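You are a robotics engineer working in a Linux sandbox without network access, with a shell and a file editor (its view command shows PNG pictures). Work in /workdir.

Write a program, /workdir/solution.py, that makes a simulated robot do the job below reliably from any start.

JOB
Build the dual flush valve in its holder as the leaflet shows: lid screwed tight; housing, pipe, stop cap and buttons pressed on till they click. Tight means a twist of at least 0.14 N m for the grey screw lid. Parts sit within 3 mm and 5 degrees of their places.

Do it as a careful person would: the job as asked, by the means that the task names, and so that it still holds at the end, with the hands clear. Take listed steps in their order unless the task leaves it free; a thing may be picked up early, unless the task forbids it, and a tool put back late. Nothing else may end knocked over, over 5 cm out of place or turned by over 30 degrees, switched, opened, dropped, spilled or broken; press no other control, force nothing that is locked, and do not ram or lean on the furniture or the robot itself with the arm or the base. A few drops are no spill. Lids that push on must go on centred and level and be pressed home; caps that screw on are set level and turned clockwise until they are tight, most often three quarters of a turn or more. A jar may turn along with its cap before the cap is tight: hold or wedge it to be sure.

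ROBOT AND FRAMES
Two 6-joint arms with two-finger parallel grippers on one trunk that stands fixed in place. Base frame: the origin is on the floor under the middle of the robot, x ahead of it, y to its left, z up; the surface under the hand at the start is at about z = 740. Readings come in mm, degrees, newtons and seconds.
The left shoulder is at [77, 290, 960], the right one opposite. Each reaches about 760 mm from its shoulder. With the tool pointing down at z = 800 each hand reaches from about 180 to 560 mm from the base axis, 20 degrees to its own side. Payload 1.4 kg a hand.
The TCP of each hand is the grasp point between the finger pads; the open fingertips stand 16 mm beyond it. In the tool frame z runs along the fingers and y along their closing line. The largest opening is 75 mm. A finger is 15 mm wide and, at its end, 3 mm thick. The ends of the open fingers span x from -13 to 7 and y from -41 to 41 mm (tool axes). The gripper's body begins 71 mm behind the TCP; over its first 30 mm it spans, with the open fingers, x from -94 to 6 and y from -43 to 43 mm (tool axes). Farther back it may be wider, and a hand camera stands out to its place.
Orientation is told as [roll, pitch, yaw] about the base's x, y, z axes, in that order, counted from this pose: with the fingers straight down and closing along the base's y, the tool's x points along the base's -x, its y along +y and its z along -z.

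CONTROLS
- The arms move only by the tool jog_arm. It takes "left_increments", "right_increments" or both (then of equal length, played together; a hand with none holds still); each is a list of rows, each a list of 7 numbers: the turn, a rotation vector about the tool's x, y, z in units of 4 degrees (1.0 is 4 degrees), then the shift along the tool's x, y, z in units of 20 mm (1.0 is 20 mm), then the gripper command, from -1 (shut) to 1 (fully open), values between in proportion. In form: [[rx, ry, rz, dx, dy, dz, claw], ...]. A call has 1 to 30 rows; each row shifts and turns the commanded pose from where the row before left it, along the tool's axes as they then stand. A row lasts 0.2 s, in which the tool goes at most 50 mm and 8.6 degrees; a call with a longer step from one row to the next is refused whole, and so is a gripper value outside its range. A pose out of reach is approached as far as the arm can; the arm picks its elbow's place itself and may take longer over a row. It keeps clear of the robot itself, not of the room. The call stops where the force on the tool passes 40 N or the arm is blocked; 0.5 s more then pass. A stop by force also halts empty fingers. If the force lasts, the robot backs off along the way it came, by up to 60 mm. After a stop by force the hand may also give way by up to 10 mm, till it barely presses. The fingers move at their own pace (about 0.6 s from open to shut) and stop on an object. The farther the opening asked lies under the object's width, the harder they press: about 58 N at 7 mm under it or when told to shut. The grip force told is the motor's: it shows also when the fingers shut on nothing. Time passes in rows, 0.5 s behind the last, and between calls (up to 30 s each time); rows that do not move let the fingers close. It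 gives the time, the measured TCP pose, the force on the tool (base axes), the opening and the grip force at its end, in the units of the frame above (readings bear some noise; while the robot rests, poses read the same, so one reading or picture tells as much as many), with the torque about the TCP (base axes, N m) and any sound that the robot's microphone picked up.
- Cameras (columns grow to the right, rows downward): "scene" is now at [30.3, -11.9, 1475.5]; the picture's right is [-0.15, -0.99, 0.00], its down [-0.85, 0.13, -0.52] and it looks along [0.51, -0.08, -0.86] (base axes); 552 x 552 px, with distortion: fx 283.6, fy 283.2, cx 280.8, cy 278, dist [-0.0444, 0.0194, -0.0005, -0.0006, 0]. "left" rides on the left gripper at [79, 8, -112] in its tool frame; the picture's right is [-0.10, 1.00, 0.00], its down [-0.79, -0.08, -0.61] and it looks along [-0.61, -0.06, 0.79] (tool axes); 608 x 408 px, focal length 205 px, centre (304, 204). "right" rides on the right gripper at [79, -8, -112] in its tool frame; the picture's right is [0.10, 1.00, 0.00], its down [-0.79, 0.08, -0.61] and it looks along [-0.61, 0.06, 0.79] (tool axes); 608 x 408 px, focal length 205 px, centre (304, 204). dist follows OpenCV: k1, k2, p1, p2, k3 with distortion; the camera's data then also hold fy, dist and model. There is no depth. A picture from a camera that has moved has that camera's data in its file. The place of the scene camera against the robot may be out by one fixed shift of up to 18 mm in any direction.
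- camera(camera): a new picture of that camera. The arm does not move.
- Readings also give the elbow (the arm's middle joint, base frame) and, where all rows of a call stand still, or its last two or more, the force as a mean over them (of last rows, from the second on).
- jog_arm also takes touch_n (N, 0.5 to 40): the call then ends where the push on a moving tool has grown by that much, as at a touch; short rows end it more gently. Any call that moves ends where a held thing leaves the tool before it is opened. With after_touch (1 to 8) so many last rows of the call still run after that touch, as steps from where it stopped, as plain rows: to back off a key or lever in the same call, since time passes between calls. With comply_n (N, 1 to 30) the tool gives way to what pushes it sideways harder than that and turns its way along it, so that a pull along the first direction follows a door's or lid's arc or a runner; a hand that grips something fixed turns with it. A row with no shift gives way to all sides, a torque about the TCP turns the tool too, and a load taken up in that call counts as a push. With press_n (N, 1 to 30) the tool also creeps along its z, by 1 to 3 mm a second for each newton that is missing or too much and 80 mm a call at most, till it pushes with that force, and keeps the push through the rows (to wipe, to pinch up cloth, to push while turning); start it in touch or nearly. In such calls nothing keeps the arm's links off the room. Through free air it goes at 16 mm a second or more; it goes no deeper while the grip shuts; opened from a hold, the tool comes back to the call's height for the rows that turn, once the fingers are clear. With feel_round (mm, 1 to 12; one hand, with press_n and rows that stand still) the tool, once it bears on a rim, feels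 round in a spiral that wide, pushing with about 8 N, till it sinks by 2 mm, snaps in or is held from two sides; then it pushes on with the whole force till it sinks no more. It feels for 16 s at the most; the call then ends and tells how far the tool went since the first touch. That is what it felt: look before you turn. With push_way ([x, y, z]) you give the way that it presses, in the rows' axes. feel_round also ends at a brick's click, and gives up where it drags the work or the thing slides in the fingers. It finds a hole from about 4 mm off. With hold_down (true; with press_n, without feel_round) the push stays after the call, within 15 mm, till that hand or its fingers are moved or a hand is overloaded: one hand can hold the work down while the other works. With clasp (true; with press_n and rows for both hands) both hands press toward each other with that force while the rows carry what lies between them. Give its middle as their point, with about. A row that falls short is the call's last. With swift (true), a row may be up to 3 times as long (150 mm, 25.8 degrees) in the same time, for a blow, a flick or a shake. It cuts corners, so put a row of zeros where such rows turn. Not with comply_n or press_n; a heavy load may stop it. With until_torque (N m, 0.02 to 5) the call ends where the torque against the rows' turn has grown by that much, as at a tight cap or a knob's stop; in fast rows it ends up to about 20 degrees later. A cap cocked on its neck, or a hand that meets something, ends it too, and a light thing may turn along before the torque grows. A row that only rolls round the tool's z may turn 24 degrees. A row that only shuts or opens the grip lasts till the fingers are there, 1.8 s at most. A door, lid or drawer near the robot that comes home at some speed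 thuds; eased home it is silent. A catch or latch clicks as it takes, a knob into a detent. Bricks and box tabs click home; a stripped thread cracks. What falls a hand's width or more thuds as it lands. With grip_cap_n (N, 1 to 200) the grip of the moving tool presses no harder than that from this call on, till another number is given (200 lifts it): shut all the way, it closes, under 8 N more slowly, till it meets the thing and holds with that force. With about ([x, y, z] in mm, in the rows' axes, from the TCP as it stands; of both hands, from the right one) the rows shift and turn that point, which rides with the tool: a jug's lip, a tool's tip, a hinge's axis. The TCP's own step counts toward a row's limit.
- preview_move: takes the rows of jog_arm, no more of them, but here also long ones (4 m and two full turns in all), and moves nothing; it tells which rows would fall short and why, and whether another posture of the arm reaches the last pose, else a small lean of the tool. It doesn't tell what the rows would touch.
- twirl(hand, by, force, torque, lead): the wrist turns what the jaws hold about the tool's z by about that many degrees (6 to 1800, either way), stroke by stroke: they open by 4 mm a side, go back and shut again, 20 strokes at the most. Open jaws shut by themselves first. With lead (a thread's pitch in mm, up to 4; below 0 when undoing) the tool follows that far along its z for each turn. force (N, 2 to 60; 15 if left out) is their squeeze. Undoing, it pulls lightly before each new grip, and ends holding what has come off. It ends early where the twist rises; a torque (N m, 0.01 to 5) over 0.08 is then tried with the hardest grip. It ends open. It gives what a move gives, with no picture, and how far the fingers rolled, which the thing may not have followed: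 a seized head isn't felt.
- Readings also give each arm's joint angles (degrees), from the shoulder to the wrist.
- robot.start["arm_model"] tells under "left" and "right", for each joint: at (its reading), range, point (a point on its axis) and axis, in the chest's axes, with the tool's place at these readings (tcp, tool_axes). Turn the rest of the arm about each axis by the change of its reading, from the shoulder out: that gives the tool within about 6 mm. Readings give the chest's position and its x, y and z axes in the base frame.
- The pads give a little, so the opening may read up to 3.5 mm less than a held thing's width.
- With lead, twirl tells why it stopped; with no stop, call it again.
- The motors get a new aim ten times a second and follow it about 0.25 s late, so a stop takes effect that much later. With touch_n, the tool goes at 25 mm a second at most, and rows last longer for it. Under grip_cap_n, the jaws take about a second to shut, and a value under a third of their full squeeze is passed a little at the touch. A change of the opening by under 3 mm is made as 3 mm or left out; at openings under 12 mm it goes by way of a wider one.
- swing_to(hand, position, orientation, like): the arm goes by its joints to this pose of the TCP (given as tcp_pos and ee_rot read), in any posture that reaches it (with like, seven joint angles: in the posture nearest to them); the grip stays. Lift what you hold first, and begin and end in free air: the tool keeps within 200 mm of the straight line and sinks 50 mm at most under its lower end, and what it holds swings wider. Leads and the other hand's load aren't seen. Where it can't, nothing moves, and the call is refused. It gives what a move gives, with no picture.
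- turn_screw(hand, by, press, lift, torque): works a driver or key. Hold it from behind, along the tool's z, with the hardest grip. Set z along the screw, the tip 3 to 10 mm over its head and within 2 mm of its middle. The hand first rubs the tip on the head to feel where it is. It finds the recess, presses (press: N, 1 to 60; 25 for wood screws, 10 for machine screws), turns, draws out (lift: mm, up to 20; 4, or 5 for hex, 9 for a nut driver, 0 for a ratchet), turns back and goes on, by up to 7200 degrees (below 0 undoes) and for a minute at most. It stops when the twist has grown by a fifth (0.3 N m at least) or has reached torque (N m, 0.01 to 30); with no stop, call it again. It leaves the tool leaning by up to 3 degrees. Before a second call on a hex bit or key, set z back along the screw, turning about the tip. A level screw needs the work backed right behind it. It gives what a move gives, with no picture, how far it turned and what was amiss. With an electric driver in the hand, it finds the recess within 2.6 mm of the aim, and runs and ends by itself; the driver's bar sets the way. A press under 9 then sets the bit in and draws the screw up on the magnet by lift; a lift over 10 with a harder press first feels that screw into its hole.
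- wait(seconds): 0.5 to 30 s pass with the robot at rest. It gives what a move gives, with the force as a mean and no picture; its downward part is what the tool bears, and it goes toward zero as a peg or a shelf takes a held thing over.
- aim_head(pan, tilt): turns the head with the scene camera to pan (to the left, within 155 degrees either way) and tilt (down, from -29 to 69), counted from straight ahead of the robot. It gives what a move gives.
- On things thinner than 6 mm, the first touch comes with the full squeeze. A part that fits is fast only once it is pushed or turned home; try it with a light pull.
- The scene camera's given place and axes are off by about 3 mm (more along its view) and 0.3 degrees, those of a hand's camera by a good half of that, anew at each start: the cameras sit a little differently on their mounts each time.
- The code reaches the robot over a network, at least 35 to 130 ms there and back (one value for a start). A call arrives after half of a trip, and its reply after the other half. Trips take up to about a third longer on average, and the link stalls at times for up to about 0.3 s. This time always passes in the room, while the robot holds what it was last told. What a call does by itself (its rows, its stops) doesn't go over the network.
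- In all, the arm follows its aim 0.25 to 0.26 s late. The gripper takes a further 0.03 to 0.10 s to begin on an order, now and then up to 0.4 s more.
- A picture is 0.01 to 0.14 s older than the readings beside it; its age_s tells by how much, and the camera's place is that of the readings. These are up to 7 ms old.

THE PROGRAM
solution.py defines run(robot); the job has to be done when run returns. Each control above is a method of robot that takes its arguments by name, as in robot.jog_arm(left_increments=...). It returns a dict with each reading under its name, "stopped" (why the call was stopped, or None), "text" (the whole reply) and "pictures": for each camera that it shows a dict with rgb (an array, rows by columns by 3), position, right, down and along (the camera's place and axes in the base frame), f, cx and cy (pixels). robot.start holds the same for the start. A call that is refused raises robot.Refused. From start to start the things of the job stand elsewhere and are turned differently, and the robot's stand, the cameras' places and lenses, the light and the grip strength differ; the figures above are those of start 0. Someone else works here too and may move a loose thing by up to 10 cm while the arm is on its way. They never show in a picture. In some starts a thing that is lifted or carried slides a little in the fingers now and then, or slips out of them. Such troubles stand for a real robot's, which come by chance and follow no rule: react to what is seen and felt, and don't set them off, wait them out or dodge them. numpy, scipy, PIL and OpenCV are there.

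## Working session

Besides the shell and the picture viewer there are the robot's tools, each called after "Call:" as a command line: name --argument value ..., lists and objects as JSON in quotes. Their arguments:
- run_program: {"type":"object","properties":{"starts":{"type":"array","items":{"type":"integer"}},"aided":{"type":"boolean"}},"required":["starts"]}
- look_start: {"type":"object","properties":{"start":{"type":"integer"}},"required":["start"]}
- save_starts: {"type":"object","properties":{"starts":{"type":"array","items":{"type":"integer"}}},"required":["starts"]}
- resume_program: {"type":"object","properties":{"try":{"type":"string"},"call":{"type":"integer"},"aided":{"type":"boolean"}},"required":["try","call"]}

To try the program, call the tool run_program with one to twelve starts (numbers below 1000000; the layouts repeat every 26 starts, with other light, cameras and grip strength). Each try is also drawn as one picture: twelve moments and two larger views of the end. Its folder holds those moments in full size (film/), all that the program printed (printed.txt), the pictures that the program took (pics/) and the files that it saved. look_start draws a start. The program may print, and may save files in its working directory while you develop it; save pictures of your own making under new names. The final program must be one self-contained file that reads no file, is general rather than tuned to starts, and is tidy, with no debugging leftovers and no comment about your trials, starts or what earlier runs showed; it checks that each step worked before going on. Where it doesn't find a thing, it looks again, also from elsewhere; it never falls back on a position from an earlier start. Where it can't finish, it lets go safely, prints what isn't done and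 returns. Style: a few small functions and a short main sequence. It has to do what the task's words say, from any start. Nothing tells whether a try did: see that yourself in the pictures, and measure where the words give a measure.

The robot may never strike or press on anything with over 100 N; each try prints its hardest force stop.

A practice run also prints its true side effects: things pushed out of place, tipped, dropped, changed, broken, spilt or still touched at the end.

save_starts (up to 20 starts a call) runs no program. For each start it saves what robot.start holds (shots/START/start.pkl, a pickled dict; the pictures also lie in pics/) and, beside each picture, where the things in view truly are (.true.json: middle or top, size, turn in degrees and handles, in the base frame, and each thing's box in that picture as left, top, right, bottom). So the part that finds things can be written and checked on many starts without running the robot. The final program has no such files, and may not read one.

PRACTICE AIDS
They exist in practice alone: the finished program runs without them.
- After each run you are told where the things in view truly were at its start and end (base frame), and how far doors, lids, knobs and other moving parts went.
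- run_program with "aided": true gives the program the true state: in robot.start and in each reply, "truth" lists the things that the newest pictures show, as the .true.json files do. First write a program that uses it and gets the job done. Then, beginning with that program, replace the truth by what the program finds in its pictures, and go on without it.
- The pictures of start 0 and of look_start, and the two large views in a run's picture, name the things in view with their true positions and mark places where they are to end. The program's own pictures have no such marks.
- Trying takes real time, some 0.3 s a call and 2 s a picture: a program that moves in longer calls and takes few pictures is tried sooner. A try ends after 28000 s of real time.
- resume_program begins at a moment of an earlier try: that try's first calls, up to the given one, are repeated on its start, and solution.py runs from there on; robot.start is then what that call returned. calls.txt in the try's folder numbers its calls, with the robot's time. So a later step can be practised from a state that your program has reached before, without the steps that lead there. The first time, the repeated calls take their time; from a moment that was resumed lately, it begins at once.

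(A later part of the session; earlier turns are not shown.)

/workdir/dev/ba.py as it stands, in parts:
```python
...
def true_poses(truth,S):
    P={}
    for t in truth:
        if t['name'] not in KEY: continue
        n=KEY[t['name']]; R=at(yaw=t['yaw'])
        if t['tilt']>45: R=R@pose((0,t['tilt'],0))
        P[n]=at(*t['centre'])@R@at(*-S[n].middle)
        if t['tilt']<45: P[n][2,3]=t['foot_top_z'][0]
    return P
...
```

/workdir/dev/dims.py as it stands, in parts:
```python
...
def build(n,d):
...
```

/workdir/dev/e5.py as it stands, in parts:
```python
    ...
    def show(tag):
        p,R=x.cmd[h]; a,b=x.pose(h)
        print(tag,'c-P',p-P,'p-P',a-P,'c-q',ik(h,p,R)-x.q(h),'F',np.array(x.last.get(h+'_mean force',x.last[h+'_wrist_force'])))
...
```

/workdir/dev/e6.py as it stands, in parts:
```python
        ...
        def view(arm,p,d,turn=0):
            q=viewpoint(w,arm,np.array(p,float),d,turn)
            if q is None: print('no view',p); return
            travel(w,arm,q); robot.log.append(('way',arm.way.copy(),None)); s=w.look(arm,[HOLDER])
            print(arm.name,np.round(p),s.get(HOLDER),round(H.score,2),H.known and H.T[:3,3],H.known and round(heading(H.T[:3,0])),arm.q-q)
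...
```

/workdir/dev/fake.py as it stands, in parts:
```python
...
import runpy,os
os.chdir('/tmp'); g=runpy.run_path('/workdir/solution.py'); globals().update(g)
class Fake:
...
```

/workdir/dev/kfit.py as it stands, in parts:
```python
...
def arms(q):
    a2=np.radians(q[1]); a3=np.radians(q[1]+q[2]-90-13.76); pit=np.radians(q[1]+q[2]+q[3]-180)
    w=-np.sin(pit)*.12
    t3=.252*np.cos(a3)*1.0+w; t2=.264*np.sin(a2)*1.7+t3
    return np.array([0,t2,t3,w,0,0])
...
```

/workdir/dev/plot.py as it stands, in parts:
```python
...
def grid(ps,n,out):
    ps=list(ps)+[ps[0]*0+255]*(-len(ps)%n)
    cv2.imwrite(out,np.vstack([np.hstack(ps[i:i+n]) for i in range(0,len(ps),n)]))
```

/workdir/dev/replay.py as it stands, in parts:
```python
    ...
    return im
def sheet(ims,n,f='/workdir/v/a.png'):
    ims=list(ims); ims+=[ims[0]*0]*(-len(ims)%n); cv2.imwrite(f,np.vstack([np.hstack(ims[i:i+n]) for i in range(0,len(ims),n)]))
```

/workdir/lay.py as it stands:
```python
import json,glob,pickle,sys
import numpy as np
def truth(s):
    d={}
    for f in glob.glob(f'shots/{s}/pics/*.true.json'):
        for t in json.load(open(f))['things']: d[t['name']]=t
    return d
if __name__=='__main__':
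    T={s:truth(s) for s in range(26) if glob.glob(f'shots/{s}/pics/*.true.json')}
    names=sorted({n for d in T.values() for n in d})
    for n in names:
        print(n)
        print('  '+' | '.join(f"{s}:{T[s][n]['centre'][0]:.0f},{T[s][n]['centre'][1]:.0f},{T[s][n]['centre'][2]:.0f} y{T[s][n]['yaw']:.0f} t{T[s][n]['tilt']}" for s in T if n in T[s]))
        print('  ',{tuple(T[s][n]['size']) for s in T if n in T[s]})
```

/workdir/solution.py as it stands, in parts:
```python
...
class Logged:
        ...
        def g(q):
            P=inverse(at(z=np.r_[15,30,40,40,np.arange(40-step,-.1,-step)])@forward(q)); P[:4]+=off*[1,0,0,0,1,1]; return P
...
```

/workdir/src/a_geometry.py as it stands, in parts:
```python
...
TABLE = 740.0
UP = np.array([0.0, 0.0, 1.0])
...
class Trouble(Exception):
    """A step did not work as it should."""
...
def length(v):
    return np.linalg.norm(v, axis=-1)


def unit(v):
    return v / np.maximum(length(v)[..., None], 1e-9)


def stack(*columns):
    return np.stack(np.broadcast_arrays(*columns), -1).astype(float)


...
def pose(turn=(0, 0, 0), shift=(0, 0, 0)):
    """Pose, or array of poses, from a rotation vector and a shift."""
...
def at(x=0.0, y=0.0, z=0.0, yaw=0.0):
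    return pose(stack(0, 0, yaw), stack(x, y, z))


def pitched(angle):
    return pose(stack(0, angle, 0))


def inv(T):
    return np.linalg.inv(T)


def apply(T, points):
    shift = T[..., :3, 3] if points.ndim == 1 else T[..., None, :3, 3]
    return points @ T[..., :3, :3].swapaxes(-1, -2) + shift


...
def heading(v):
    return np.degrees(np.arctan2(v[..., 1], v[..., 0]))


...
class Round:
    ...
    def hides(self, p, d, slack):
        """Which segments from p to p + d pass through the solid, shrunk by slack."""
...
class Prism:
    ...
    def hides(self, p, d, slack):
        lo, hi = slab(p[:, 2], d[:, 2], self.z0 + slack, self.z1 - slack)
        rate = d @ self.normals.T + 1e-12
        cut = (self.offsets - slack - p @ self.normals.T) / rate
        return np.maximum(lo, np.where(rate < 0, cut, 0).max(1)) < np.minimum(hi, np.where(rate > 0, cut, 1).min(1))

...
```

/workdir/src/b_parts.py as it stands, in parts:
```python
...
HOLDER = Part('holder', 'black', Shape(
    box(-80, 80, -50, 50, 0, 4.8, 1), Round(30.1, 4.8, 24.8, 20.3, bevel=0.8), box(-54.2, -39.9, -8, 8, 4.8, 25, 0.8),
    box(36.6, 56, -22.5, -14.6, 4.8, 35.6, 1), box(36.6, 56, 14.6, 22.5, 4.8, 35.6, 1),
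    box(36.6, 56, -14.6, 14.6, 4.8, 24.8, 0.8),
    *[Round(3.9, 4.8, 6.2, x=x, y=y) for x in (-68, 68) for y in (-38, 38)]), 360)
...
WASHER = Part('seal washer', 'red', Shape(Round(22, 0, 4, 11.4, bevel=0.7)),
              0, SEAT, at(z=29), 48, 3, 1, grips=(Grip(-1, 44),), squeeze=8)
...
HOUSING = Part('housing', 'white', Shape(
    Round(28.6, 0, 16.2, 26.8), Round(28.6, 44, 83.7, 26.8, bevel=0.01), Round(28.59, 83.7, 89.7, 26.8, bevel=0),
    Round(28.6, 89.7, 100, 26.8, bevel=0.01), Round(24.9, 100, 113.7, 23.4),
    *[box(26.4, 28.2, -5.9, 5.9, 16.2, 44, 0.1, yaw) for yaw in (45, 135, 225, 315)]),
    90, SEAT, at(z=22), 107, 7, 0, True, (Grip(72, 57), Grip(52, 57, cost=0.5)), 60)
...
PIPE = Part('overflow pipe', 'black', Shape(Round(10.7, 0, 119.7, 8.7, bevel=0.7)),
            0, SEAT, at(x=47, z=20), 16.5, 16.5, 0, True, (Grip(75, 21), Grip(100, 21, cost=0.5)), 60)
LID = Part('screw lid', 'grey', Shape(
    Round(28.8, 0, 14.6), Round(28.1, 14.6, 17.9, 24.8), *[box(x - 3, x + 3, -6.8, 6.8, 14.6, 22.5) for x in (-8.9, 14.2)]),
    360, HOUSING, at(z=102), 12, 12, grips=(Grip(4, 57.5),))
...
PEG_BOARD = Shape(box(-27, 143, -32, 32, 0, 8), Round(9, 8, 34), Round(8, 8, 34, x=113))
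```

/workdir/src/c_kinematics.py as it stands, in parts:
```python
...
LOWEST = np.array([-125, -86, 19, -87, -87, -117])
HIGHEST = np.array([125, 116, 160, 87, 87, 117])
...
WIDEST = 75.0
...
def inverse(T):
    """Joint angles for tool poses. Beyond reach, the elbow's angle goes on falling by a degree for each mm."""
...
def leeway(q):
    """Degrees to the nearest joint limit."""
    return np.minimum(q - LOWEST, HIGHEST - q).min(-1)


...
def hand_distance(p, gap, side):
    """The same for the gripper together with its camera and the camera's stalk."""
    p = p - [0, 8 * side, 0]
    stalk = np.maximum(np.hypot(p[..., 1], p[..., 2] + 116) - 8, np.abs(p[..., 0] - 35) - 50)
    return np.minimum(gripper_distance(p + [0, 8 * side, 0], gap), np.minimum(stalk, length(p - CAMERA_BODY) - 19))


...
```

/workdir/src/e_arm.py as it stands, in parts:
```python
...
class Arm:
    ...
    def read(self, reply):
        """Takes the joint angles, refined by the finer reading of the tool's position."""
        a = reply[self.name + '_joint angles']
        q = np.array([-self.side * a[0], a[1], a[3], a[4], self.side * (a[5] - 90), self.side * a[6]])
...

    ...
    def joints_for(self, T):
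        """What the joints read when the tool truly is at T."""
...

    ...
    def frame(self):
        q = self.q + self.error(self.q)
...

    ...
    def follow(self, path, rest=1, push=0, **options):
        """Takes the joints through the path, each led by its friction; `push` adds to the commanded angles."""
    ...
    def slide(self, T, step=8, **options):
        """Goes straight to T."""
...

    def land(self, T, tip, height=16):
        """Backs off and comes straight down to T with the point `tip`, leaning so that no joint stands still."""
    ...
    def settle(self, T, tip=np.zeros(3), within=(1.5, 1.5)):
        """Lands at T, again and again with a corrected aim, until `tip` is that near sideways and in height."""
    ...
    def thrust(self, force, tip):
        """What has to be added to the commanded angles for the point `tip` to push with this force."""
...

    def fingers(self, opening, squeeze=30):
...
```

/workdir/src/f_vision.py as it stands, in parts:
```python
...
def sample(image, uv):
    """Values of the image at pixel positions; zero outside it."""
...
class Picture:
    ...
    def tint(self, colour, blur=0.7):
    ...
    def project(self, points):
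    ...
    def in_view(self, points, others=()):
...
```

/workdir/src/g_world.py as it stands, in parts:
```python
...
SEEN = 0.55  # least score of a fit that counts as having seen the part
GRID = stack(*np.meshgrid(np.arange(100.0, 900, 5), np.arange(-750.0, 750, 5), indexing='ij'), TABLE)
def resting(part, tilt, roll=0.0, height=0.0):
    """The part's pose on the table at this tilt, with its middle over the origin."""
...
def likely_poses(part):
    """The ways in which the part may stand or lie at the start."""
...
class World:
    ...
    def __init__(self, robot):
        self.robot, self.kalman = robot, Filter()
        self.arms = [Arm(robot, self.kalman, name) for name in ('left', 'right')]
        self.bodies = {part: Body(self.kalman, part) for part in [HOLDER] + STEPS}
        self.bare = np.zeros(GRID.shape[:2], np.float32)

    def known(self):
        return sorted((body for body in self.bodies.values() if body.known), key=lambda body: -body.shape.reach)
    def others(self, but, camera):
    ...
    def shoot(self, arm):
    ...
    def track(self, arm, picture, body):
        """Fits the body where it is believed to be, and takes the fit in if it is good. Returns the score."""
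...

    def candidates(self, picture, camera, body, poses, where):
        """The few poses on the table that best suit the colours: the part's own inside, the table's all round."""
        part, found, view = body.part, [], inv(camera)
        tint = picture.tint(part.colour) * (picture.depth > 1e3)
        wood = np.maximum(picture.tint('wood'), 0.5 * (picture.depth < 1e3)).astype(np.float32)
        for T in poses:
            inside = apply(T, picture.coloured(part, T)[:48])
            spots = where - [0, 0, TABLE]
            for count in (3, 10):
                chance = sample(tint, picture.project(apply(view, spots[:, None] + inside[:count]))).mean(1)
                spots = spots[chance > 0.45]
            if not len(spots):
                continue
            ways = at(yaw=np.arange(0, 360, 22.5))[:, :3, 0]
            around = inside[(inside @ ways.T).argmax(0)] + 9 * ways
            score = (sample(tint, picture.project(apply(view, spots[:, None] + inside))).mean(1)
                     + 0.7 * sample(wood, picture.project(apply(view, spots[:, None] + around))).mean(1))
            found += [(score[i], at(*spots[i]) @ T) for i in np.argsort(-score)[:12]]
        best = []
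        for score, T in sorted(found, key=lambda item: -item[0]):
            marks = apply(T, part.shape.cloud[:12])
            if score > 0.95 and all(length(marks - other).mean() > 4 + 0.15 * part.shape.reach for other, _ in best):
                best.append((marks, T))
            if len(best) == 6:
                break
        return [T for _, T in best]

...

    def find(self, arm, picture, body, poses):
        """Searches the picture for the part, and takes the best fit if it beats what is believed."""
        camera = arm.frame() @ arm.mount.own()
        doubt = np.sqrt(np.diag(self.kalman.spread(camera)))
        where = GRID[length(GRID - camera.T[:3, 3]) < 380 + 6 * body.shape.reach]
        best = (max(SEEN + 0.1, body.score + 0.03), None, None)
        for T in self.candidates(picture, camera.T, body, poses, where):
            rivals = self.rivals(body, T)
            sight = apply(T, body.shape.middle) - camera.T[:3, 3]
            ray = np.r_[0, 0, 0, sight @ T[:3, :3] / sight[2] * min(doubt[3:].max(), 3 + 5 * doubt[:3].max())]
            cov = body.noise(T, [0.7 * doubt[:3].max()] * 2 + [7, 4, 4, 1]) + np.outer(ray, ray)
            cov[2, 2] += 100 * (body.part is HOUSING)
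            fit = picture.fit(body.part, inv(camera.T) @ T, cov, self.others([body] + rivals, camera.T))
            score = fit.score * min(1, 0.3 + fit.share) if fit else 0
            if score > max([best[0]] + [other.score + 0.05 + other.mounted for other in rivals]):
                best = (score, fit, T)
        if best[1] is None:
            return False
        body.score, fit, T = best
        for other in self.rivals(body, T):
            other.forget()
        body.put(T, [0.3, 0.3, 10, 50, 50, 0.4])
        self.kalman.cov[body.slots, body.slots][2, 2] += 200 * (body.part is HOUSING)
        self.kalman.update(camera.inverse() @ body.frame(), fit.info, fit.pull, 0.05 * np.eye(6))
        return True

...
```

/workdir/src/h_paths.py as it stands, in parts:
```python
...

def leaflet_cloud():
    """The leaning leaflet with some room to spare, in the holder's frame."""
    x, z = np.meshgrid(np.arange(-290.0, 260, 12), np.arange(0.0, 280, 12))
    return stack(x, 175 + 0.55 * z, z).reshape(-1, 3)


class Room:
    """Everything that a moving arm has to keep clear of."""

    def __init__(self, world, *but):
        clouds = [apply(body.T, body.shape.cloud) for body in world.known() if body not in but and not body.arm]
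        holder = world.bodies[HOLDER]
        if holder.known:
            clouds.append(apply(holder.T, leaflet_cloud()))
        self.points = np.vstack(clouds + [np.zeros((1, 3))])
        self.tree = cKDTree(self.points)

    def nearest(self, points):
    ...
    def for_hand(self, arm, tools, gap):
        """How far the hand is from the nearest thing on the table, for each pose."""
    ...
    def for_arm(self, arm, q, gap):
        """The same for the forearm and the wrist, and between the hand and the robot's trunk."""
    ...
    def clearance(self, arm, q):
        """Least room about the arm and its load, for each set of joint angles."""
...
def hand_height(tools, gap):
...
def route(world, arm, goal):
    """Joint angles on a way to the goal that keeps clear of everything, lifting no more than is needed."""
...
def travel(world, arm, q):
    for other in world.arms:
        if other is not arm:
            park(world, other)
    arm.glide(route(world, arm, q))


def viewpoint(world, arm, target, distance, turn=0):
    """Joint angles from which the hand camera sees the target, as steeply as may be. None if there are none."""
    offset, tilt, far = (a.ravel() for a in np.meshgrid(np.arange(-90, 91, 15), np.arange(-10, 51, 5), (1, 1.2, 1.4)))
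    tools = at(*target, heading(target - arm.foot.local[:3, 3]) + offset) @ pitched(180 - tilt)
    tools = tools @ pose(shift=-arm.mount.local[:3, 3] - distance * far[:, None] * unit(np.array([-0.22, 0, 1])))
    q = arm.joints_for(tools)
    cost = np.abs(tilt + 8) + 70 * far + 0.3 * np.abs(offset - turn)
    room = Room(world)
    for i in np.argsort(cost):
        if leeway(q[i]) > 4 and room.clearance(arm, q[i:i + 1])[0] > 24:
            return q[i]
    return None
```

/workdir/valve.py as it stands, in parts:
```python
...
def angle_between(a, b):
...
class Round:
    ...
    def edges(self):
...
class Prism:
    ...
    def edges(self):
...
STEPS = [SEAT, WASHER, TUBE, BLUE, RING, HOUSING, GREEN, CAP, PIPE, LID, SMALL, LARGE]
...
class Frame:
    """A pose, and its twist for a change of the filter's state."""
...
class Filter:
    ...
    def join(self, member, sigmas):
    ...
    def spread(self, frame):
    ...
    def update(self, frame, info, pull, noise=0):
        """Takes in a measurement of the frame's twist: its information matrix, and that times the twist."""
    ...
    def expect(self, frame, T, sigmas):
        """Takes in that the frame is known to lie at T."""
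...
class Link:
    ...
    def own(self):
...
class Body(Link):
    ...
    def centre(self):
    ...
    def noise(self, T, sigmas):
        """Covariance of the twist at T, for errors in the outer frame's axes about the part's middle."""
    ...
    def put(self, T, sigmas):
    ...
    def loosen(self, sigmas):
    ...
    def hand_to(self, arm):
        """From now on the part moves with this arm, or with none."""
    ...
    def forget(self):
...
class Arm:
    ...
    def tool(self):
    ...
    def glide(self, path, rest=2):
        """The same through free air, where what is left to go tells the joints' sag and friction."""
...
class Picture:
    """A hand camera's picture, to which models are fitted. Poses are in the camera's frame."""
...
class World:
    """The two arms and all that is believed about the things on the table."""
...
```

```bash
cd /workdir && python - <<'E'
s=open('src/c_kinematics.py').read()
s=s.replace('''    """Degrees to the nearest joint limit."""
    return np.minimum(q - LOWEST, HIGHEST - q).min(-1)''','''    """Degrees to the nearest joint limit; those of a nearly straight elbow count for less."""
    return np.minimum((q - LOWEST) / [1, 1, 3, 1, 1, 1], HIGHEST - q).min(-1)''')
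open('src/c_kinematics.py','w').write(s)

s=open('src/g_world.py').read()
s=s.replace('''        self.bare = np.zeros(GRID.shape[:2], np.float32)
''','''        self.bare = np.zeros(GRID.shape[:2], np.float32)
        self.peg_board = np.zeros((0, 3))
''')
old=s[s.index("    def find(self"):]
new='''    def find(self, arm, picture, body, guesses, least):
        """Fits the part from each guess, and takes the best fit if it scores more than `least`."""
        camera = arm.frame() @ arm.mount.own()
        doubt = np.sqrt(np.diag(self.kalman.spread(camera)))
        best = (least, None, None)
        for T in guesses:
            rivals = self.rivals(body, T)
            sight = apply(T, body.shape.middle) - camera.T[:3, 3]
            ray = np.r_[0, 0, 0, sight @ T[:3, :3] / sight[2] * min(doubt[3:].max(), 3 + 5 * doubt[:3].max())]
            cov = body.noise(T, [0.7 * doubt[:3].max()] * 2 + [7, 4, 4, 1]) + np.outer(ray, ray)
            cov[2, 2] += 100 * (body.part is HOUSING)
            fit = picture.fit(body.part, inv(camera.T) @ T, cov, self.others([body] + rivals, camera.T))
            score = fit.score * min(1, 0.3 + fit.share) if fit else 0
            if score > max([best[0]] + [other.score + 0.05 + other.mounted for other in rivals]):
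                best = (score, fit, T)
        if best[1] is None:
            return False
        body.score, fit, T = best
        for other in self.rivals(body, T):
            other.forget()
        body.put(T, [0.3, 0.3, 10, 50, 50, 0.4])
        self.kalman.cov[body.slots, body.slots][2, 2] += 200 * (body.part is HOUSING)
        self.kalman.update(camera.inverse() @ body.frame(), fit.info, fit.pull, 0.05 * np.eye(6))
        return True

    def search(self, arm, picture, body, least):
        guesses = self.candidates(picture, arm.tool @ arm.mount.local, body, likely_poses(body.part))
        return self.find(arm, picture, body, guesses, least) and self.try_reversed(arm, picture, body)

    def try_reversed(self, arm, picture, body):
        """Some parts look much the same when turned end for end: keeps the better of the two fits."""
        if body.part.symmetry:
            self.find(arm, picture, body, [turned(body.T, 180, body.centre)], body.score)
        return True

    def map_table(self, arm, picture):
        points = apply(inv(arm.tool @ arm.mount.local), GRID)
        near = picture.in_view(points) & (length(points) < 550)
        self.bare = np.maximum(self.bare, near * sample(picture.tint('wood', 2), picture.project(points)))

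    def look(self, arm, seek=()):
        """Takes a picture, follows what is known and searches for the parts in `seek`. Returns the scores."""
        picture = self.picture = self.shoot(arm)
        scores = {body.part: self.track(arm, picture, body) for body in self.known()}
        for body in (self.bodies[part] for part in seek):
            self.search(arm, picture, body, max(SEEN + 0.1, body.score + 0.03))
        self.map_table(arm, picture)
        return scores
'''
s=s.replace(old,new)
s=s.replace("def candidates(self, picture, camera, body, poses, where):","def candidates(self, picture, camera, body, poses):")
s=s.replace('''        part, found, view = body.part, [], inv(camera)
''','''        part, found, view = body.part, [], inv(camera)
        where = GRID[length(GRID - camera[:3, 3]) < 380 + 6 * body.shape.reach]
''')
open('src/g_world.py','w').write(s)

s=open('src/a_geometry.py').read()
s=s.replace('''def inv(T):''','''def turned(T, yaw, point):
    """T turned about the upright line through the point."""
    return at(*point, yaw) @ at(*-point) @ T


def inv(T):''')
open('src/a_geometry.py','w').write(s)

s=open('src/h_paths.py').read()
old=s[s.index("def leaflet_cloud"):s.index("class Room")]
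new='''def bench(world):
    """The holder's pose, turned so that its y points away from the robot."""
    T = world.bodies[HOLDER].T
    return T @ at(yaw=180 * (T[0, 1] < 0))


def leaflet_cloud(world):
    """A slope behind the holder that covers the leaning leaflet, except where the table is seen to be bare."""
    x, z = np.meshgrid(np.arange(-290.0, 320, 12), np.arange(0.0, 280, 12))
    cloud = apply(bench(world), stack(x, 175 + 0.55 * z, z).reshape(-1, 3))
    covered = cv2.dilate(cv2.erode(np.float32(world.bare < 0.5), np.ones((13, 13))), np.ones((17, 17)))
    return cloud[sample(1 - covered, (cloud - GRID[0, 0])[:, 1::-1] / 5) < 0.5]


'''
s=s.replace(old,new)
s=s.replace('''        holder = world.bodies[HOLDER]
        if holder.known:
            clouds.append(apply(holder.T, leaflet_cloud()))
        self.points = np.vstack(clouds + [np.zeros((1, 3))])
''','''        if world.bodies[HOLDER].known:
            clouds.append(leaflet_cloud(world))
        self.points = np.vstack(clouds + [world.peg_board, np.zeros((1, 3))])
''')
s=s.replace("    arm.glide(route(world, arm, q))","    arm.follow(route(world, arm, q), rest=2)")
old=s[s.index("def viewpoint"):]
new='''def view(world, target, distance, arms=None, turn=0):
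    """Brings a hand camera to where it sees the target, as steeply as may be. Returns that arm, or None."""
    grids = np.meshgrid(np.arange(-90, 91, 15), np.arange(-10, 51, 5), (1, 1.2, 1.4), (-0.22, -0.6))
    offset, tilt, far, aside = (grid.ravel() for grid in grids)
    cost = np.abs(tilt + 8) + 70 * far + 0.3 * np.abs(offset - turn) - 40 * aside
    back = distance * far[:, None] * unit(stack(aside + 0.8 * (aside < -0.5), 0, 1))
    room, choices = Room(world), []
    for arm in arms or world.arms:
        tools = at(*target, heading(target - arm.foot.local[:3, 3]) + offset) @ pitched(180 - tilt)
        q = arm.joints_for(tools @ pose(shift=-arm.mount.local[:3, 3] - back))
        choices += [(cost[i] + 0.1 * abs(q[i, 0]), arm, q[i]) for i in np.flatnonzero(leeway(q) > 4)]
    for _, arm, q in sorted(choices, key=lambda choice: choice[0]):
        if room.clearance(arm, q[None])[0] > 24:
            travel(world, arm, q)
            return arm
    return None


def survey(world):
    """Looks the table over for the holder and for all parts that are not yet surely found."""
    holder = world.bodies[HOLDER]
    for arm in world.arms:
        world.look(arm, [HOLDER])
    for y in (0, -200, 200, -100, 100):
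        if holder.score < 0.8:
            arm = view(world, np.array([440.0, y, TABLE]), 300)
            if arm:
                world.look(arm, [HOLDER])
    if not holder.known:
        raise Trouble('the holder was not found')
    spots = apply(bench(world), np.array([(x, y, 0.0) for x in (250, 80, -80, -250) for y in (-130, 70)]))
    for spot in spots:
        arm = view(world, spot, 290)
        if arm:
            world.look(arm, [part for part, body in world.bodies.items() if body.score < 0.9])
    washer, pipe = world.bodies[WASHER], world.bodies[PIPE]
    if washer.known and pipe.known:
        world.peg_board = apply(at(*washer.centre[:2], TABLE, heading(pipe.centre - washer.centre)), PEG_BOARD.cloud)
'''
s=s.replace(old,new)
s=s.replace("(1, 1.2, 1.4), (-0.22, -0.6))","(1, 1.2, 1.4), (-0.25, 0.05))").replace("- 40 * aside","+ 50 * aside").replace("stack(aside + 0.8 * (aside < -0.5), 0, 1)","stack(aside, 0, 1)")
open('src/h_paths.py','w').write(s)
E
cat > src/i_plans.py <<'E'
# ---------------------------------------------------------------- choosing grasps

YAWS = np.arange(0, 360, 15)
TILTS = np.arange(-50, 56, 7.5)
PAD = np.array([-2.0, 0.0, 10.0])  # the middle of the finger pads
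FINGERTIP = np.array([(4.5, 0, 16), (-6, 0, 16), (-20, 0, 0)])
DETOUR = 6.0  # the cost of setting a part down to take it anew


@dataclass
class Grasp:
    arm: Arm
    T: np.ndarray  # the tool's pose in the part's frame
    width: float


def crowding(clearance):
    return np.where(clearance > 1.5, (5 / clearance.clip(1.5)) ** 2, np.inf)


def grasps(part):
    """For each grip, its tool poses in the part's frame by yaw and tilt, and what each costs."""
    lean = pitched(180 - TILTS) @ pose(shift=-PAD)
    lean = at(z=-apply(lean, FINGERTIP)[..., 2].min(1)) @ lean
    poses = np.array([at(grip.x, 0, grip.z, YAWS)[:, None] @ lean for grip in part.grips])
    costs = np.array([np.where(np.isin(YAWS, grip.yaws or YAWS), grip.cost, np.inf) for grip in part.grips])
    costs = costs[..., None] + ((TILTS - 10) / 35) ** 2
    for grip, tools, cost in zip(part.grips, poses, costs):
        for rise in (0, 15, 30):
            points = apply(inv(at(z=rise) @ tools), part.shape.cloud[:400])
            cost += crowding(hand_distance(points, grip.width + 14, 0).min(-1)) / 3
    return poses, costs


def strain(arm, tools, gap, rise, room=None):
    """How awkward it is to come down by `rise` to each tool pose; infinite where it can't be done."""
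    flat = tools.reshape(-1, 4, 4)
    cost = np.full(len(flat), np.inf)
    ok = np.flatnonzero(leeway(arm.joints_for(flat)) > 2)
    free = np.minimum(leeway(arm.joints_for(flat[ok])), leeway(arm.joints_for(at(z=rise) @ flat[ok])) + 1.5)
    fine = (free > 2) & (hand_height(flat[ok], gap) > 0.5)
    ok = ok[fine]
    cost[ok] = 8 / free[fine]
    if room and len(ok):
        stages = [at(z=z) @ flat[ok] for z in np.linspace(0, rise, int(rise / 20) + 2)]
        cost[ok] += crowding(np.min([room.for_hand(arm, stage, gap) for stage in stages]
                                    + [room.for_arm(arm, arm.joints_for(stages[0]), gap)], axis=0))
    return cost.reshape(tools.shape[:-2])


def home(world, part):
    return world.bodies[part.base].T @ part.place


def home_yaws(part):
    return YAWS[YAWS % (15 if part is LID else part.symmetry or 15) == 0]


def mounting(world, arm, part, tools, width):
    """The cost of mounting the part with each tool pose, and the height over its place at which to let go."""
    room, heights = Room(world, world.bodies[part]), np.unique(np.linspace(0, part.spare, 3))
    costs = np.array([strain(arm, at(z=z) @ tools, width + 8, part.entry + 22 - z, room) + z / 15 for z in heights])
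    eyes = apply(at(z=part.snug + 5) @ tools, arm.mount.local[:3, 3]).reshape(-1, 3)
    target = apply(home(world, part), UP * (part.snug + 2))
    hidden = [body.shape.hides(apply(inv(body.T), eyes), apply(inv(body.T), target))
              for body in world.known() if body.mounted]
    return costs.min(0) + 3 * np.any(hidden, axis=0).reshape(tools.shape[:-2]), heights[costs.argmin(0)]


def free_spots(world, body):
    """Places on the bare table, well apart, with room all round."""
    room = cv2.distanceTransform(np.uint8(world.bare > 0.5), cv2.DIST_L2, 5) * 5
    spots = GRID[::3, ::3][room[::3, ::3] > 35]
    clear = Room(world, body).nearest(spots + 15 * UP)
    spots, clear = spots[clear > 55], clear[clear > 55]
    reach = np.min([length((spots - arm.foot.local[:3, 3])[:, :2]) for arm in world.arms], axis=0)
    merit = clear.clip(0, 90) - 0.3 * np.abs(reach - 420) - 0.1 * length(spots - world.bodies[HOLDER].T[:3, 3])
    chosen = []
    for spot in spots[np.argsort(-merit)]:
        if len(chosen) < 8 and all(length(spot - other) > 80 for other in chosen):
            chosen.append(spot)
    return chosen


def plan(world, body):
    """The grasp for the part's next move, and the pose to set it down at if it can't go home at once."""
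    part = body.part
    poses, costs = grasps(part)

    def table(rate):
        """Costs by arm, grip, yaw and tilt."""
        return np.array([[rate(arm, tools, grip.width) for grip, tools in zip(part.grips, poses)]
                         for arm in world.arms]) + costs

    room = Room(world)
    take = table(lambda arm, tools, width: strain(arm, body.T @ tools, min(width + 16, WIDEST), 36, room))
    give = table(lambda arm, tools, width: mounting(world, arm, part, home(world, part) @ tools, width)[0])
    give = np.min([np.roll(give, -yaw // 15, axis=2) for yaw in home_yaws(part)], axis=0)
    total, rest = take + give, None
    if total.min() > 2 * DETOUR:
        rests = [at(*spot[:2], 0, yaw) @ resting(part, 0) for spot in free_spots(world, body) for yaw in YAWS]
        total, rest = by_detour(world, body, table, take, give, rests)
    if np.isinf(total.min()):
        raise Trouble(f'no arm can bring the {part.name} to its place')
    arm, grip, yaw, tilt = np.unravel_index(total.argmin(), total.shape)
    return Grasp(world.arms[arm], poses[grip, yaw, tilt], part.grips[grip].width), rest


def by_detour(world, body, table, take, give, rests):
    """The cost of each first grasp if the part may be set down on its way, and the best first resting pose."""
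    room, stops = Room(world, body), []
    for first in rests[::len(YAWS)]:
        stop = table(lambda arm, tools, width: strain(arm, first @ tools, min(width + 16, WIDEST), 36, room))
        stops += [np.roll(stop, -turn, axis=2).ravel() for turn in range(len(YAWS))]
    if not stops:
        return take + give, None
    stops, onward = np.array(stops), give.ravel()
    for _ in range(3):
        through = stops + (stops + onward).min(1, keepdims=True) + DETOUR
        onward = np.minimum(give.ravel(), through.min(0))
    best = np.argmin(take.ravel() + onward)
    rest = None if onward[best] == give.flat[best] else rests[through[:, best].argmin()]
    return take + onward.reshape(take.shape), rest
E
cat > src/j_handling.py <<'E'
# ---------------------------------------------------------------- handling the parts

def watch(world, arm, body):
    """Looks, and makes sure that the part is where it is believed to be."""
    if (world.look(arm)[body.part] or 0) < SEEN:
        raise Trouble(f'the {body.part.name} is not where it was')


def pick(world, body, grasp):
    arm = grasp.arm
    arm.opening = min(grasp.width + 16, WIDEST)
    travel(world, arm, arm.joints_for(at(z=36) @ body.T @ grasp.T))
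    body.loosen([0.1, 0.1, 2, 1.5, 1.5, 0.1])
    watch(world, arm, body)
    arm.settle(at(z=18) @ body.T @ grasp.T, PAD, (2.5, 3))
    watch(world, arm, body)
    arm.settle(body.T @ grasp.T, PAD)
    watch(world, arm, body)
    arm.fingers(0, body.part.squeeze)
    if not -5 < arm.gap - grasp.width < 2.5:
        raise Trouble(f'the fingers missed the {body.part.name}')
    hold(world, body, grasp)
    arm.slide(at(z=36) @ arm.tool)
    body.loosen([1, 1.5, 1, 0.7, 0.2, 0.7])
    watch(world, arm, body)


def hold(world, body, grasp):
    """The closed fingers have centred the part between them and set it square."""
    body.hand_to(grasp.arm)
    grasp.arm.load = body
    body.loosen([2, 1, 2, 0.7, 3, 0.7])
    pads = Frame(inv(inv(grasp.T) @ ...), 0)


def let_go(world, arm, width):
    body = arm.load
    body.hand_to(None)
    arm.load = None
    arm.fingers(width + 8)
E
echo
```

```text
(no output)
```

```bash
cd /workdir && cat > src/j_handling.py <<'E'
# ---------------------------------------------------------------- handling the parts

def watch(world, arm, body):
    """Looks, and makes sure that the part is where it is believed to be."""
    if (world.look(arm)[body.part] or 0) < SEEN:
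        raise Trouble(f'the {body.part.name} is not where it was')


def pick(world, body, grasp):
    arm = grasp.arm
    arm.opening = min(grasp.width + 16, WIDEST)
    travel(world, arm, arm.joints_for(at(z=36) @ body.T @ grasp.T))
    body.loosen([0.1, 0.1, 2, 1.5, 1.5, 0.1])
    watch(world, arm, body)
    arm.settle(at(z=18) @ body.T @ grasp.T, PAD, (2.5, 3))
    watch(world, arm, body)
    arm.settle(body.T @ grasp.T, PAD)
    watch(world, arm, body)
    close_on(world, body, grasp, body.part.squeeze)
    arm.slide(at(z=36) @ arm.tool, rest=2)
    body.loosen([1, 1.5, 1, 0.7, 0.2, 0.7])
    watch(world, arm, body)


def close_on(world, body, grasp, squeeze):
    """Shuts the fingers, which centres the part between them and sets it square."""
    arm = grasp.arm
    arm.fingers(0, squeeze)
    if not -5 < arm.gap - grasp.width < 2.5:
        raise Trouble(f'the fingers missed the {body.part.name}')
    body.hand_to(arm)
    arm.load = body
    body.loosen([2, 1, 3, 0.7, 3, 0.7])
    pads = at(*apply(grasp.T, PAD), heading(grasp.T[:3, 1]) - 90)
    world.kalman.expect(body.own() @ Frame(pads, 0), inv(grasp.T) @ pads, [0.6, 99, 99, 99, 0.4, 99])


def let_go(arm):
    arm.load.hand_to(None)
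    arm.load = None
    arm.fingers(arm.gap + 10)


def set_down(world, body, grasp, rest):
    arm = grasp.arm
    travel(world, arm, arm.joints_for(at(z=36) @ rest @ grasp.T))
    body.loosen([1, 3, 1, 2, 0.2, 2])
    watch(world, arm, body)
    tip = body.local[:3, 3]
    arm.settle(at(z=6) @ rest @ inv(body.local), tip, (3, 2))
    arm.land(at(z=-3) @ rest @ inv(body.local), tip)
    let_go(arm)
    body.put(at(*body.T[:2, 3], TABLE, heading(body.T[:3, 0])), [0.3, 0.3, 3, 2, 2, 0.4])
    arm.slide(at(z=36) @ arm.tool, rest=2)


def offset(world, body):
    """Where the part's foot is from its place."""
    return body.T[:3, 3] - home(world, body.part)[:3, 3]


def press(arm, T, tip, force):
    """Pushes straight down at T, with the force rising and falling again. Returns whether something clicked."""
    ramp = np.r_[np.linspace(0, 1, int(force / 2.5) + 2), 1, 1][:, None] * arm.thrust(-force * UP, tip)
    text = arm.follow([arm.joints_for(T)] * len(ramp), push=ramp)
    note('pressed', force, arm.load and offset(WORLD, arm.load), said(text))
    text += arm.follow([arm.q] * len(ramp[::-3]), push=ramp[::-3] * 0.9)
    return 'click' in text


def insert(world, body, grasp):
    arm, part = grasp.arm, body.part
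    yaws = home_yaws(part)
    costs, heights = mounting(world, arm, part, home(world, part) @ at(yaw=yaws) @ inv(body.local), grasp.width)
    if np.isinf(costs.min()):
        raise Trouble(f'the {part.name} is badly held')

    def over(z):
        return at(z=z) @ home(world, part) @ at(yaw=yaws[costs.argmin()]) @ inv(body.local)

    travel(world, arm, arm.joints_for(over(part.entry + 22)))
    body.loosen([1, 3, 1, 2, 0.2, 2])
    watch(world, arm, body)
    tip = body.local[:3, 3]
    if part.entry > part.snug:
        arm.settle(over(part.entry + 6), tip, (2, 3))
        watch(world, arm, body)
        arm.slide(over(part.snug + 16), 5)
    arm.settle(over(part.snug + 6), tip, (2, 2))
    for attempt in range(6):
        watch(world, arm, body)
        arm.settle(over(part.snug + 4), tip, (0.7, 1.5))
        watch(world, arm, body)
        note('hover', offset(world, body))
        arm.land(over(part.snug - 7), tip, 22)
        note('peck', offset(world, body))
        world.look(arm)
        note('seen', offset(world, body))
        if offset(world, body)[2] < part.snug - 2.5 or part.clicks:
            break
    else:
        raise Trouble(f'the {part.name} does not go on')
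    z = heights[costs.argmin()]
    arm.slide(over(z - 1), 4)
    note('slid', z, offset(world, body))
    if z == 0:
        press(arm, over(0), tip, 28 if part.clicks else 5)
    body.loosen([1, 2, 1, 1, 0.2, 1])
    world.look(arm)
    note('down', offset(world, body))
    let_go(arm)
    body.put(home(world, part) @ at(yaw=yaws[costs.argmin()]), [0.7, 0.7, 2, 0.7, 0.7, 3])
    body.mounted = True
    world.look(arm)
    note('free', offset(world, body))
    arm.slide(at(z=part.entry + 22 - z) @ arm.tool, rest=2)
    world.look(arm)
    note('after', offset(world, body))


def mount(world, part):
    body = world.bodies[part]
    for _ in range(4):
        grasp, rest = plan(world, body)
        note('plan', part.name, grasp.arm.name, 'tilt', round(angle_between(grasp.T[:3, 2], -UP)), apply(grasp.T, PAD), rest is not None and rest[:2, 3])
        pick(world, body, grasp)
        if rest is None:
            return insert(world, body, grasp)
        set_down(world, body, grasp, rest)
E
cat > dev/trace.py <<'E'
import pickle, time, base64, zlib, sys
np.set_printoptions(suppress=True,precision=1,linewidth=200)
NAMES=dict(zip(['valve seat','red seal washer','grey lift tube','blue float','steel ring weight','white valve housing','green float','yellow stop cap','black overflow pipe','grey screw lid','small flush button','large flush button'],STEPS))
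PARTS=[HOLDER]+STEPS
TRACE=[]; LOOKS=[]; STATES={}; WORLD=None; TRUTH={}
class Counted:
    def __init__(s,robot): s.r=robot; s.start=robot.start; s.Refused=robot.Refused; s.n=0; s.pics=0
    def __getattr__(s,name):
        def call(**kw):
            s.n+=1; r=getattr(s.r,name)(**kw); s.last=r
            for t in r.get('truth',[]):
                if t['name'] in NAMES: TRUTH[NAMES[t['name']]]=t
            if name!='camera' and said(r['text']): note('   said',said(r['text']))
            return r
        return call
def said(text): return [l for l in text.split('\n') if l and not l.startswith(('left_','right_','chest','head','time','right joints','left joints'))]
def note(*a): TRACE.append(f'{WORLD.robot.n if WORLD else 0} p{len(LOOKS)} '+' '.join(f'{x:.2f}' if isinstance(x,float) else str(x) for x in a))
_look=World.look
def look(w,arm,seek=()):
    sc=_look(w,arm,seek); who=sys._getframe(1); body=who.f_locals.get('body')
    ok,jpg=cv2.imencode('.jpg',w.robot.last['pictures'][arm.name]['rgb'][...,::-1],[1,97,cv2.IMWRITE_JPEG_SAMPLING_FACTOR,cv2.IMWRITE_JPEG_SAMPLING_FACTOR_444])
    shot={k:v for k,v in w.robot.last['pictures'][arm.name].items() if k!='rgb'}
    LOOKS.append(dict(jpg=jpg,shot=shot,arm=arm.name,state=state(w,False),scores={p.name:s for p,s in sc.items()},body=body and body.part.name,truth={p.name:t for p,t in TRUTH.items()}))
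    if body and body.known:
        t=TRUTH.get(body.part); b=w.bodies[body.part.base] if body.part.base else body
        note('   look',body.part.name,sc.get(body.part),'base',sc.get(body.part.base),'gap',arm.gap,*(('err',body.centre-t['centre'],'true',t['centre'],t['tilt']) if t else ()))
    return sc
World.look=look
ARM=('q','gap','aim','command','seen_at','opening','way','sag','errors')
def state(w,full=True):
    return dict(cov=w.kalman.cov.copy() if full else None,bare=w.bare.astype(np.float16) if full else None,peg=w.peg_board if full else None,n=w.robot.n,
        arms=[({k:np.copy(getattr(a,k)) if isinstance(getattr(a,k),np.ndarray) else getattr(a,k) for k in ARM},a.foot.local,a.mount.local) for a in w.arms],
        bodies=[(b.local,b.arm and b.arm.name,b.mounted,b.score) for b in w.bodies.values()])
def restore(w,s):
    if s['cov'] is not None: w.kalman.cov,w.bare,w.peg_board=s['cov'].copy(),s['bare'].astype(np.float32),s['peg']
    for a,(d,f,m) in zip(w.arms,s['arms']):
        a.__dict__.update(d); a.foot.local=f; a.mount.local=m; a.load=None
    for b,(l,a,m,sc) in zip(w.bodies.values(),s['bodies']):
        b.local,b.mounted,b.score=l,m,sc; b.arm=a and w.arms[a=='right']
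        if a: b.arm.load=b
def keep(w,key): STATES[key]=state(w); note('== state',key)
def begin(robot):
    global WORLD
    r=Counted(robot)
    if 'STATE' in globals():
        s=pickle.loads(zlib.decompress(base64.b64decode(STATE))); r.start={**robot.start,'pictures':s['shots']}
        WORLD=World(r); restore(WORLD,s); r.n=s['n']
    else: WORLD=World(r)
    return WORLD
def finish():
    shots={h:{k:v for k,v in WORLD.robot.start['pictures'][h].items() if k!='rgb'} for h in('left','right')}
    for s in STATES.values(): s['shots']=shots
    open('trace.txt','w').write('\n'.join(TRACE)+'\n'); pickle.dump((LOOKS,STATES),open('trace.pkl','wb'))
E
cat > dev/e9.py <<'E'
def run(robot):
    w=begin(robot); t=time.time()
    try:
        if not w.bodies[HOLDER].known: survey(w)
        note([(b.part.name,round(b.score,2)) for b in w.bodies.values()])
        for part in STEPS:
            if not w.bodies[part].mounted:
                keep(w,part.name); mount(w,part)
    except Trouble as e: print(e); note('TROUBLE',e)
    finally: finish(); print(round(time.time()-t),'s')
E
cat > build.py <<'E'
"""python build.py [dev files] [run:key]  ->  solution.py (+ valve.py for imports)"""
import glob,sys,pickle,zlib,base64
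def source(): return '\n\n'.join(open(f).read() for f in sorted(glob.glob('/workdir/src/*.py')))
if __name__=='__main__':
    s=source(); open('/workdir/valve.py','w').write(s+'\n\n'+open('/workdir/dev/trace.py').read())
    for f in sys.argv[1:]:
        if ':' in f:
            r,k=f.split(':'); r=glob.glob(f'/workdir/runs/{r}*')[0]; S=pickle.load(open(r+'/trace.pkl','rb'))[1]; st=[v for n,v in S.items() if k in n][-1]
            s+='\nSTATE='+repr(base64.b64encode(zlib.compress(pickle.dumps(st))))+'\n'; print(r,'call',st['n'])
        else: s+='\n\n'+open(f).read()
    open('/workdir/solution.py','w').write(s)
E
cat > dev/show.py <<'E'
"""python dev/show.py RUN i j k ... [-z]: overlays of a traced try's looks -> v/a.png (-z: zoom on the handled part, -r: raw beside)"""
import sys,glob; sys.path.insert(0,'/workdir')
from valve import *
import valve
def load(run):
    r=glob.glob(f'/workdir/runs/{run}*')[0]; L,S=pickle.load(open(r+'/trace.pkl','rb'))
    class R: start=pickle.load(open('/workdir/shots/0/start.pkl','rb')); n=0
    return World(R),L,S
def shot_of(l): return {**l['shot'],'rgb':cv2.imdecode(l['jpg'],1)[...,::-1].copy()}
def draw(w,l,k=1.0,zoom=0,raw=False,label=''):
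    restore(w,l['state']); a=w.arms[l['arm']=='right']; shot=shot_of(l); pic=Picture(shot,a); cam=a.tool@a.mount.local
    im=cv2.resize(shot['rgb'][...,::-1],None,fx=k,fy=k,interpolation=cv2.INTER_CUBIC)
    for b in [] if raw else w.known():
        e=pic.edges(b.shape,inv(cam)@b.T,w.others([b],cam))
        for u,o in zip(e.pixels,e.outer):
            if o or k>2: cv2.circle(im,tuple(int(x) for x in ((u+.5)*k-.5)*16),8,(0,255,0) if o else (255,0,255),-1,cv2.LINE_AA,4)
        s=l['scores'].get(b.part.name)
        if len(e.pixels) and not zoom: cv2.putText(im,b.part.name.replace('valve ','')[:5]+(' %.2f'%s if s is not None else ''),tuple(int(x*k) for x in e.pixels.max(0)),0,.4,(255,255,255),1,cv2.LINE_AA)
    if zoom:
        b=[b for b in w.known() if b.part.name==l['body']]
        c=pic.project(apply(inv(cam),b[0].T[:3,3])) if b else np.array([304,180])
        im=cv2.getRectSubPix(im,(zoom,zoom),tuple(float(x) for x in np.clip(c,60,[548,348])*k))
    im=im[::-1,::-1].copy() if zoom else im
    cv2.putText(im,label,(3,14),0,.5,(0,255,255),1,cv2.LINE_AA); return im
def sheet(ims,n,f='/workdir/v/a.png'):
    ims=list(ims); ims+=[ims[0]*0]*(-len(ims)%n); cv2.imwrite(f,np.vstack([np.hstack(ims[i:i+n]) for i in range(0,len(ims),n)]))
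if __name__=='__main__':
    w,L,S=load(sys.argv[1]); ids=[j for a in sys.argv[2:] if a[0]!='-' for j in (range(int(a.split('-')[0]),int(a.split('-')[-1])+1))]
    raws=(True,False) if '-r' in sys.argv else (True,) if '-R' in sys.argv else (False,)
    if '-z' in sys.argv: sheet([draw(w,L[i-1],2.6,400,r,str(i)) for i in ids for r in raws],min(4,len(ids)*len(raws)))
    else: sheet([draw(w,L[i-1],1 if len(ids)>2 else 1.5,0,r,str(i)) for i in ids for r in raws],min(3,len(ids)*len(raws)))
E
python build.py dev/trace.py dev/e9.py && cat > /tmp/c.py <<'E'
import sys; sys.path.insert(0,'/workdir')
from valve import *
from lay import truth
class R: start=pickle.load(open('/workdir/shots/0/start.pkl','rb')); n=0
w=World(R); w.bodies[HOLDER].put(at(449,-50,740,-90),[1]*6)
for n,t in truth(0).items():
    if n in NAMES:
        p=NAMES[n]; T=at(*t['centre'][:2],0,t['yaw'])@resting(p,t['tilt'],0,t['foot_top_z'][0]-740); w.bodies[p].put(T,[1]*6)
w.bare[30:110,50:250]=1
for p in STEPS:
    t=time.time(); b=w.bodies[p]
    try: g,r=plan(w,b); print(p.name,g.arm.name,round(angle_between(g.T[:3,2],-UP)),apply(g.T,PAD),r is not None and r[:3,3],round(time.time()-t,1))
    except Trouble as e: print(e)
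    b.put(home(w,p),[1]*6); b.mounted=True
E
python /tmp/c.py
```

```text
Traceback (most recent call last):
  File "/tmp/c.py", line 12, in <module>
    try: g,r=plan(w,b); print(p.name,g.arm.name,round(angle_between(g.T[:3,2],-UP)),apply(g.T,PAD),r is not None and r[:3,3],round(time.time()-t,1))
             ~~~~^^^^^
  File "/workdir/valve.py", line 1257, in plan
    give = table(lambda arm, tools, width: mounting(world, arm, part, home(world, part) @ tools, width)[0])
  File "/workdir/valve.py", line 1252, in table
    return np.array([[rate(arm, tools, grip.width) for grip, tools in zip(part.grips, poses)]
                      ~~~~^^^^^^^^^^^^^^^^^^^^^^^^
  File "/workdir/valve.py", line 1257, in <lambda>
    give = table(lambda arm, tools, width: mounting(world, arm, part, home(world, part) @ tools, width)[0])
                                           ~~~~~~~~^^^^^^^^^^^^^^^^^^^^^^^^^^^^^^^^^^^^^^^^^^^^^^^^^^^^
  File "/workdir/valve.py", line 1227, in mounting
    return costs.min(0) + 3 * np.any(hidden, axis=0).reshape(tools.shape[:-2]), heights[costs.argmin(0)]
                              ~~~~~~~~~~~~~~~~~~~~~~~~~~~~~~^^^^^^^^^^^^^^^^^^
ValueError: cannot reshape array of size 1 into shape (24,15)
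```

```bash
cd /workdir && sed -i 's/for body in world.known() if body.mounted\]/for body in world.known() if body.mounted or body.part is HOLDER]/' src/i_plans.py && python build.py dev/trace.py dev/e9.py && python /tmp/c.py
```

```text
valve seat left 18 [ 0.   0.  53.7] False 1.0
seal washer right 40 [0.  0.  7.8] False 1.3
lift tube right 18 [ 0.   0.  52.7] False 0.4
blue float right 18 [ 0.   0.  17.7] False 0.5
ring weight right 18 [0.  0.  9.7] False 0.3
housing left 47 [ 0.   0.  80.8] False 0.3
green float left 32 [ 0.   0.  19.6] False 1.0
stop cap right 18 [ 0.   0.  10.7] False 0.2
overflow pipe right 25 [ 0.   0.  83.2] False 0.4
screw lid right 18 [ 0.   0.  11.7] False 1.1
small button left 32 [15.2  0.  15.1] False 0.1
large button left 32 [ 0.   0.  15.1] False 2.0
```

Call:
run_program --starts '[0]' --aided true

```text
start 0: the program ran to its end; ended at 228 s after 107 calls; force stops 0; side effects: valve seat is still touched; valve seal is still touched; picture: runs/015_start0/film.png
truly, at the start (base frame, mm): valve seat middle [490.0, 115.0, 798.0], turned -4.0 degrees; red seal washer middle [459.0, -197.0, 758.0], turned -84.0 degrees; grey lift tube middle [555.0, -251.0, 788.0], turned 42.0 degrees; blue float middle [376.0, -215.0, 755.0], turned 30.0 degrees; steel ring weight middle [309.0, -414.0, 744.0], turned -40.0 degrees; green float middle [310.0, -197.0, 754.0], turned 138.0 degrees; white valve housing middle [398.0, 234.0, 768.0], turned 95.0 degrees; black overflow pipe middle [470.0, -309.0, 808.0], turned -84.0 degrees; yellow stop cap middle [320.0, -279.0, 747.0], turned -55.0 degrees; grey screw lid middle [333.0, -87.0, 751.0], turned 86.0 degrees; large flush button middle [359.0, 47.0, 748.0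], turned -158.0 degrees; small flush button middle [581.0, 237.0, 748.0], turned -117.0 degrees; peg board middle [465.0, -254.0, 757.0], turned -84.0 degrees
truly, at the end (base frame, mm): valve seat middle [447.0, -53.0, 806.0], turned -89.0 degrees; red seal washer middle [449.0, -51.0, 783.0], turned -37.0 degrees; grey lift tube middle [555.0, -251.0, 788.0], turned 42.0 degrees; blue float middle [376.0, -215.0, 755.0], turned 30.0 degrees; steel ring weight middle [309.0, -414.0, 744.0], turned -40.0 degrees; green float middle [310.0, -197.0, 754.0], turned 138.0 degrees; white valve housing middle [398.0, 234.0, 768.0], turned 95.0 degrees; yellow stop cap middle [320.0, -279.0, 747.0], turned -55.0 degrees; grey screw lid middle [333.0, -87.0, 751.0], turned 86.0 degrees; large flush button middle [359.0, 47.0, 748.0], turned -158.0 degrees; small flush button middle [581.0, 237.0, 748.0], turned -117.0 degrees; peg board middle [465.0, -254.0, 757.0], turned -84.0 degrees; valve leaflet middle [762.0, -131.0, 873.0], turned -88.0 degrees
the seal washer does not go on
263 s
```

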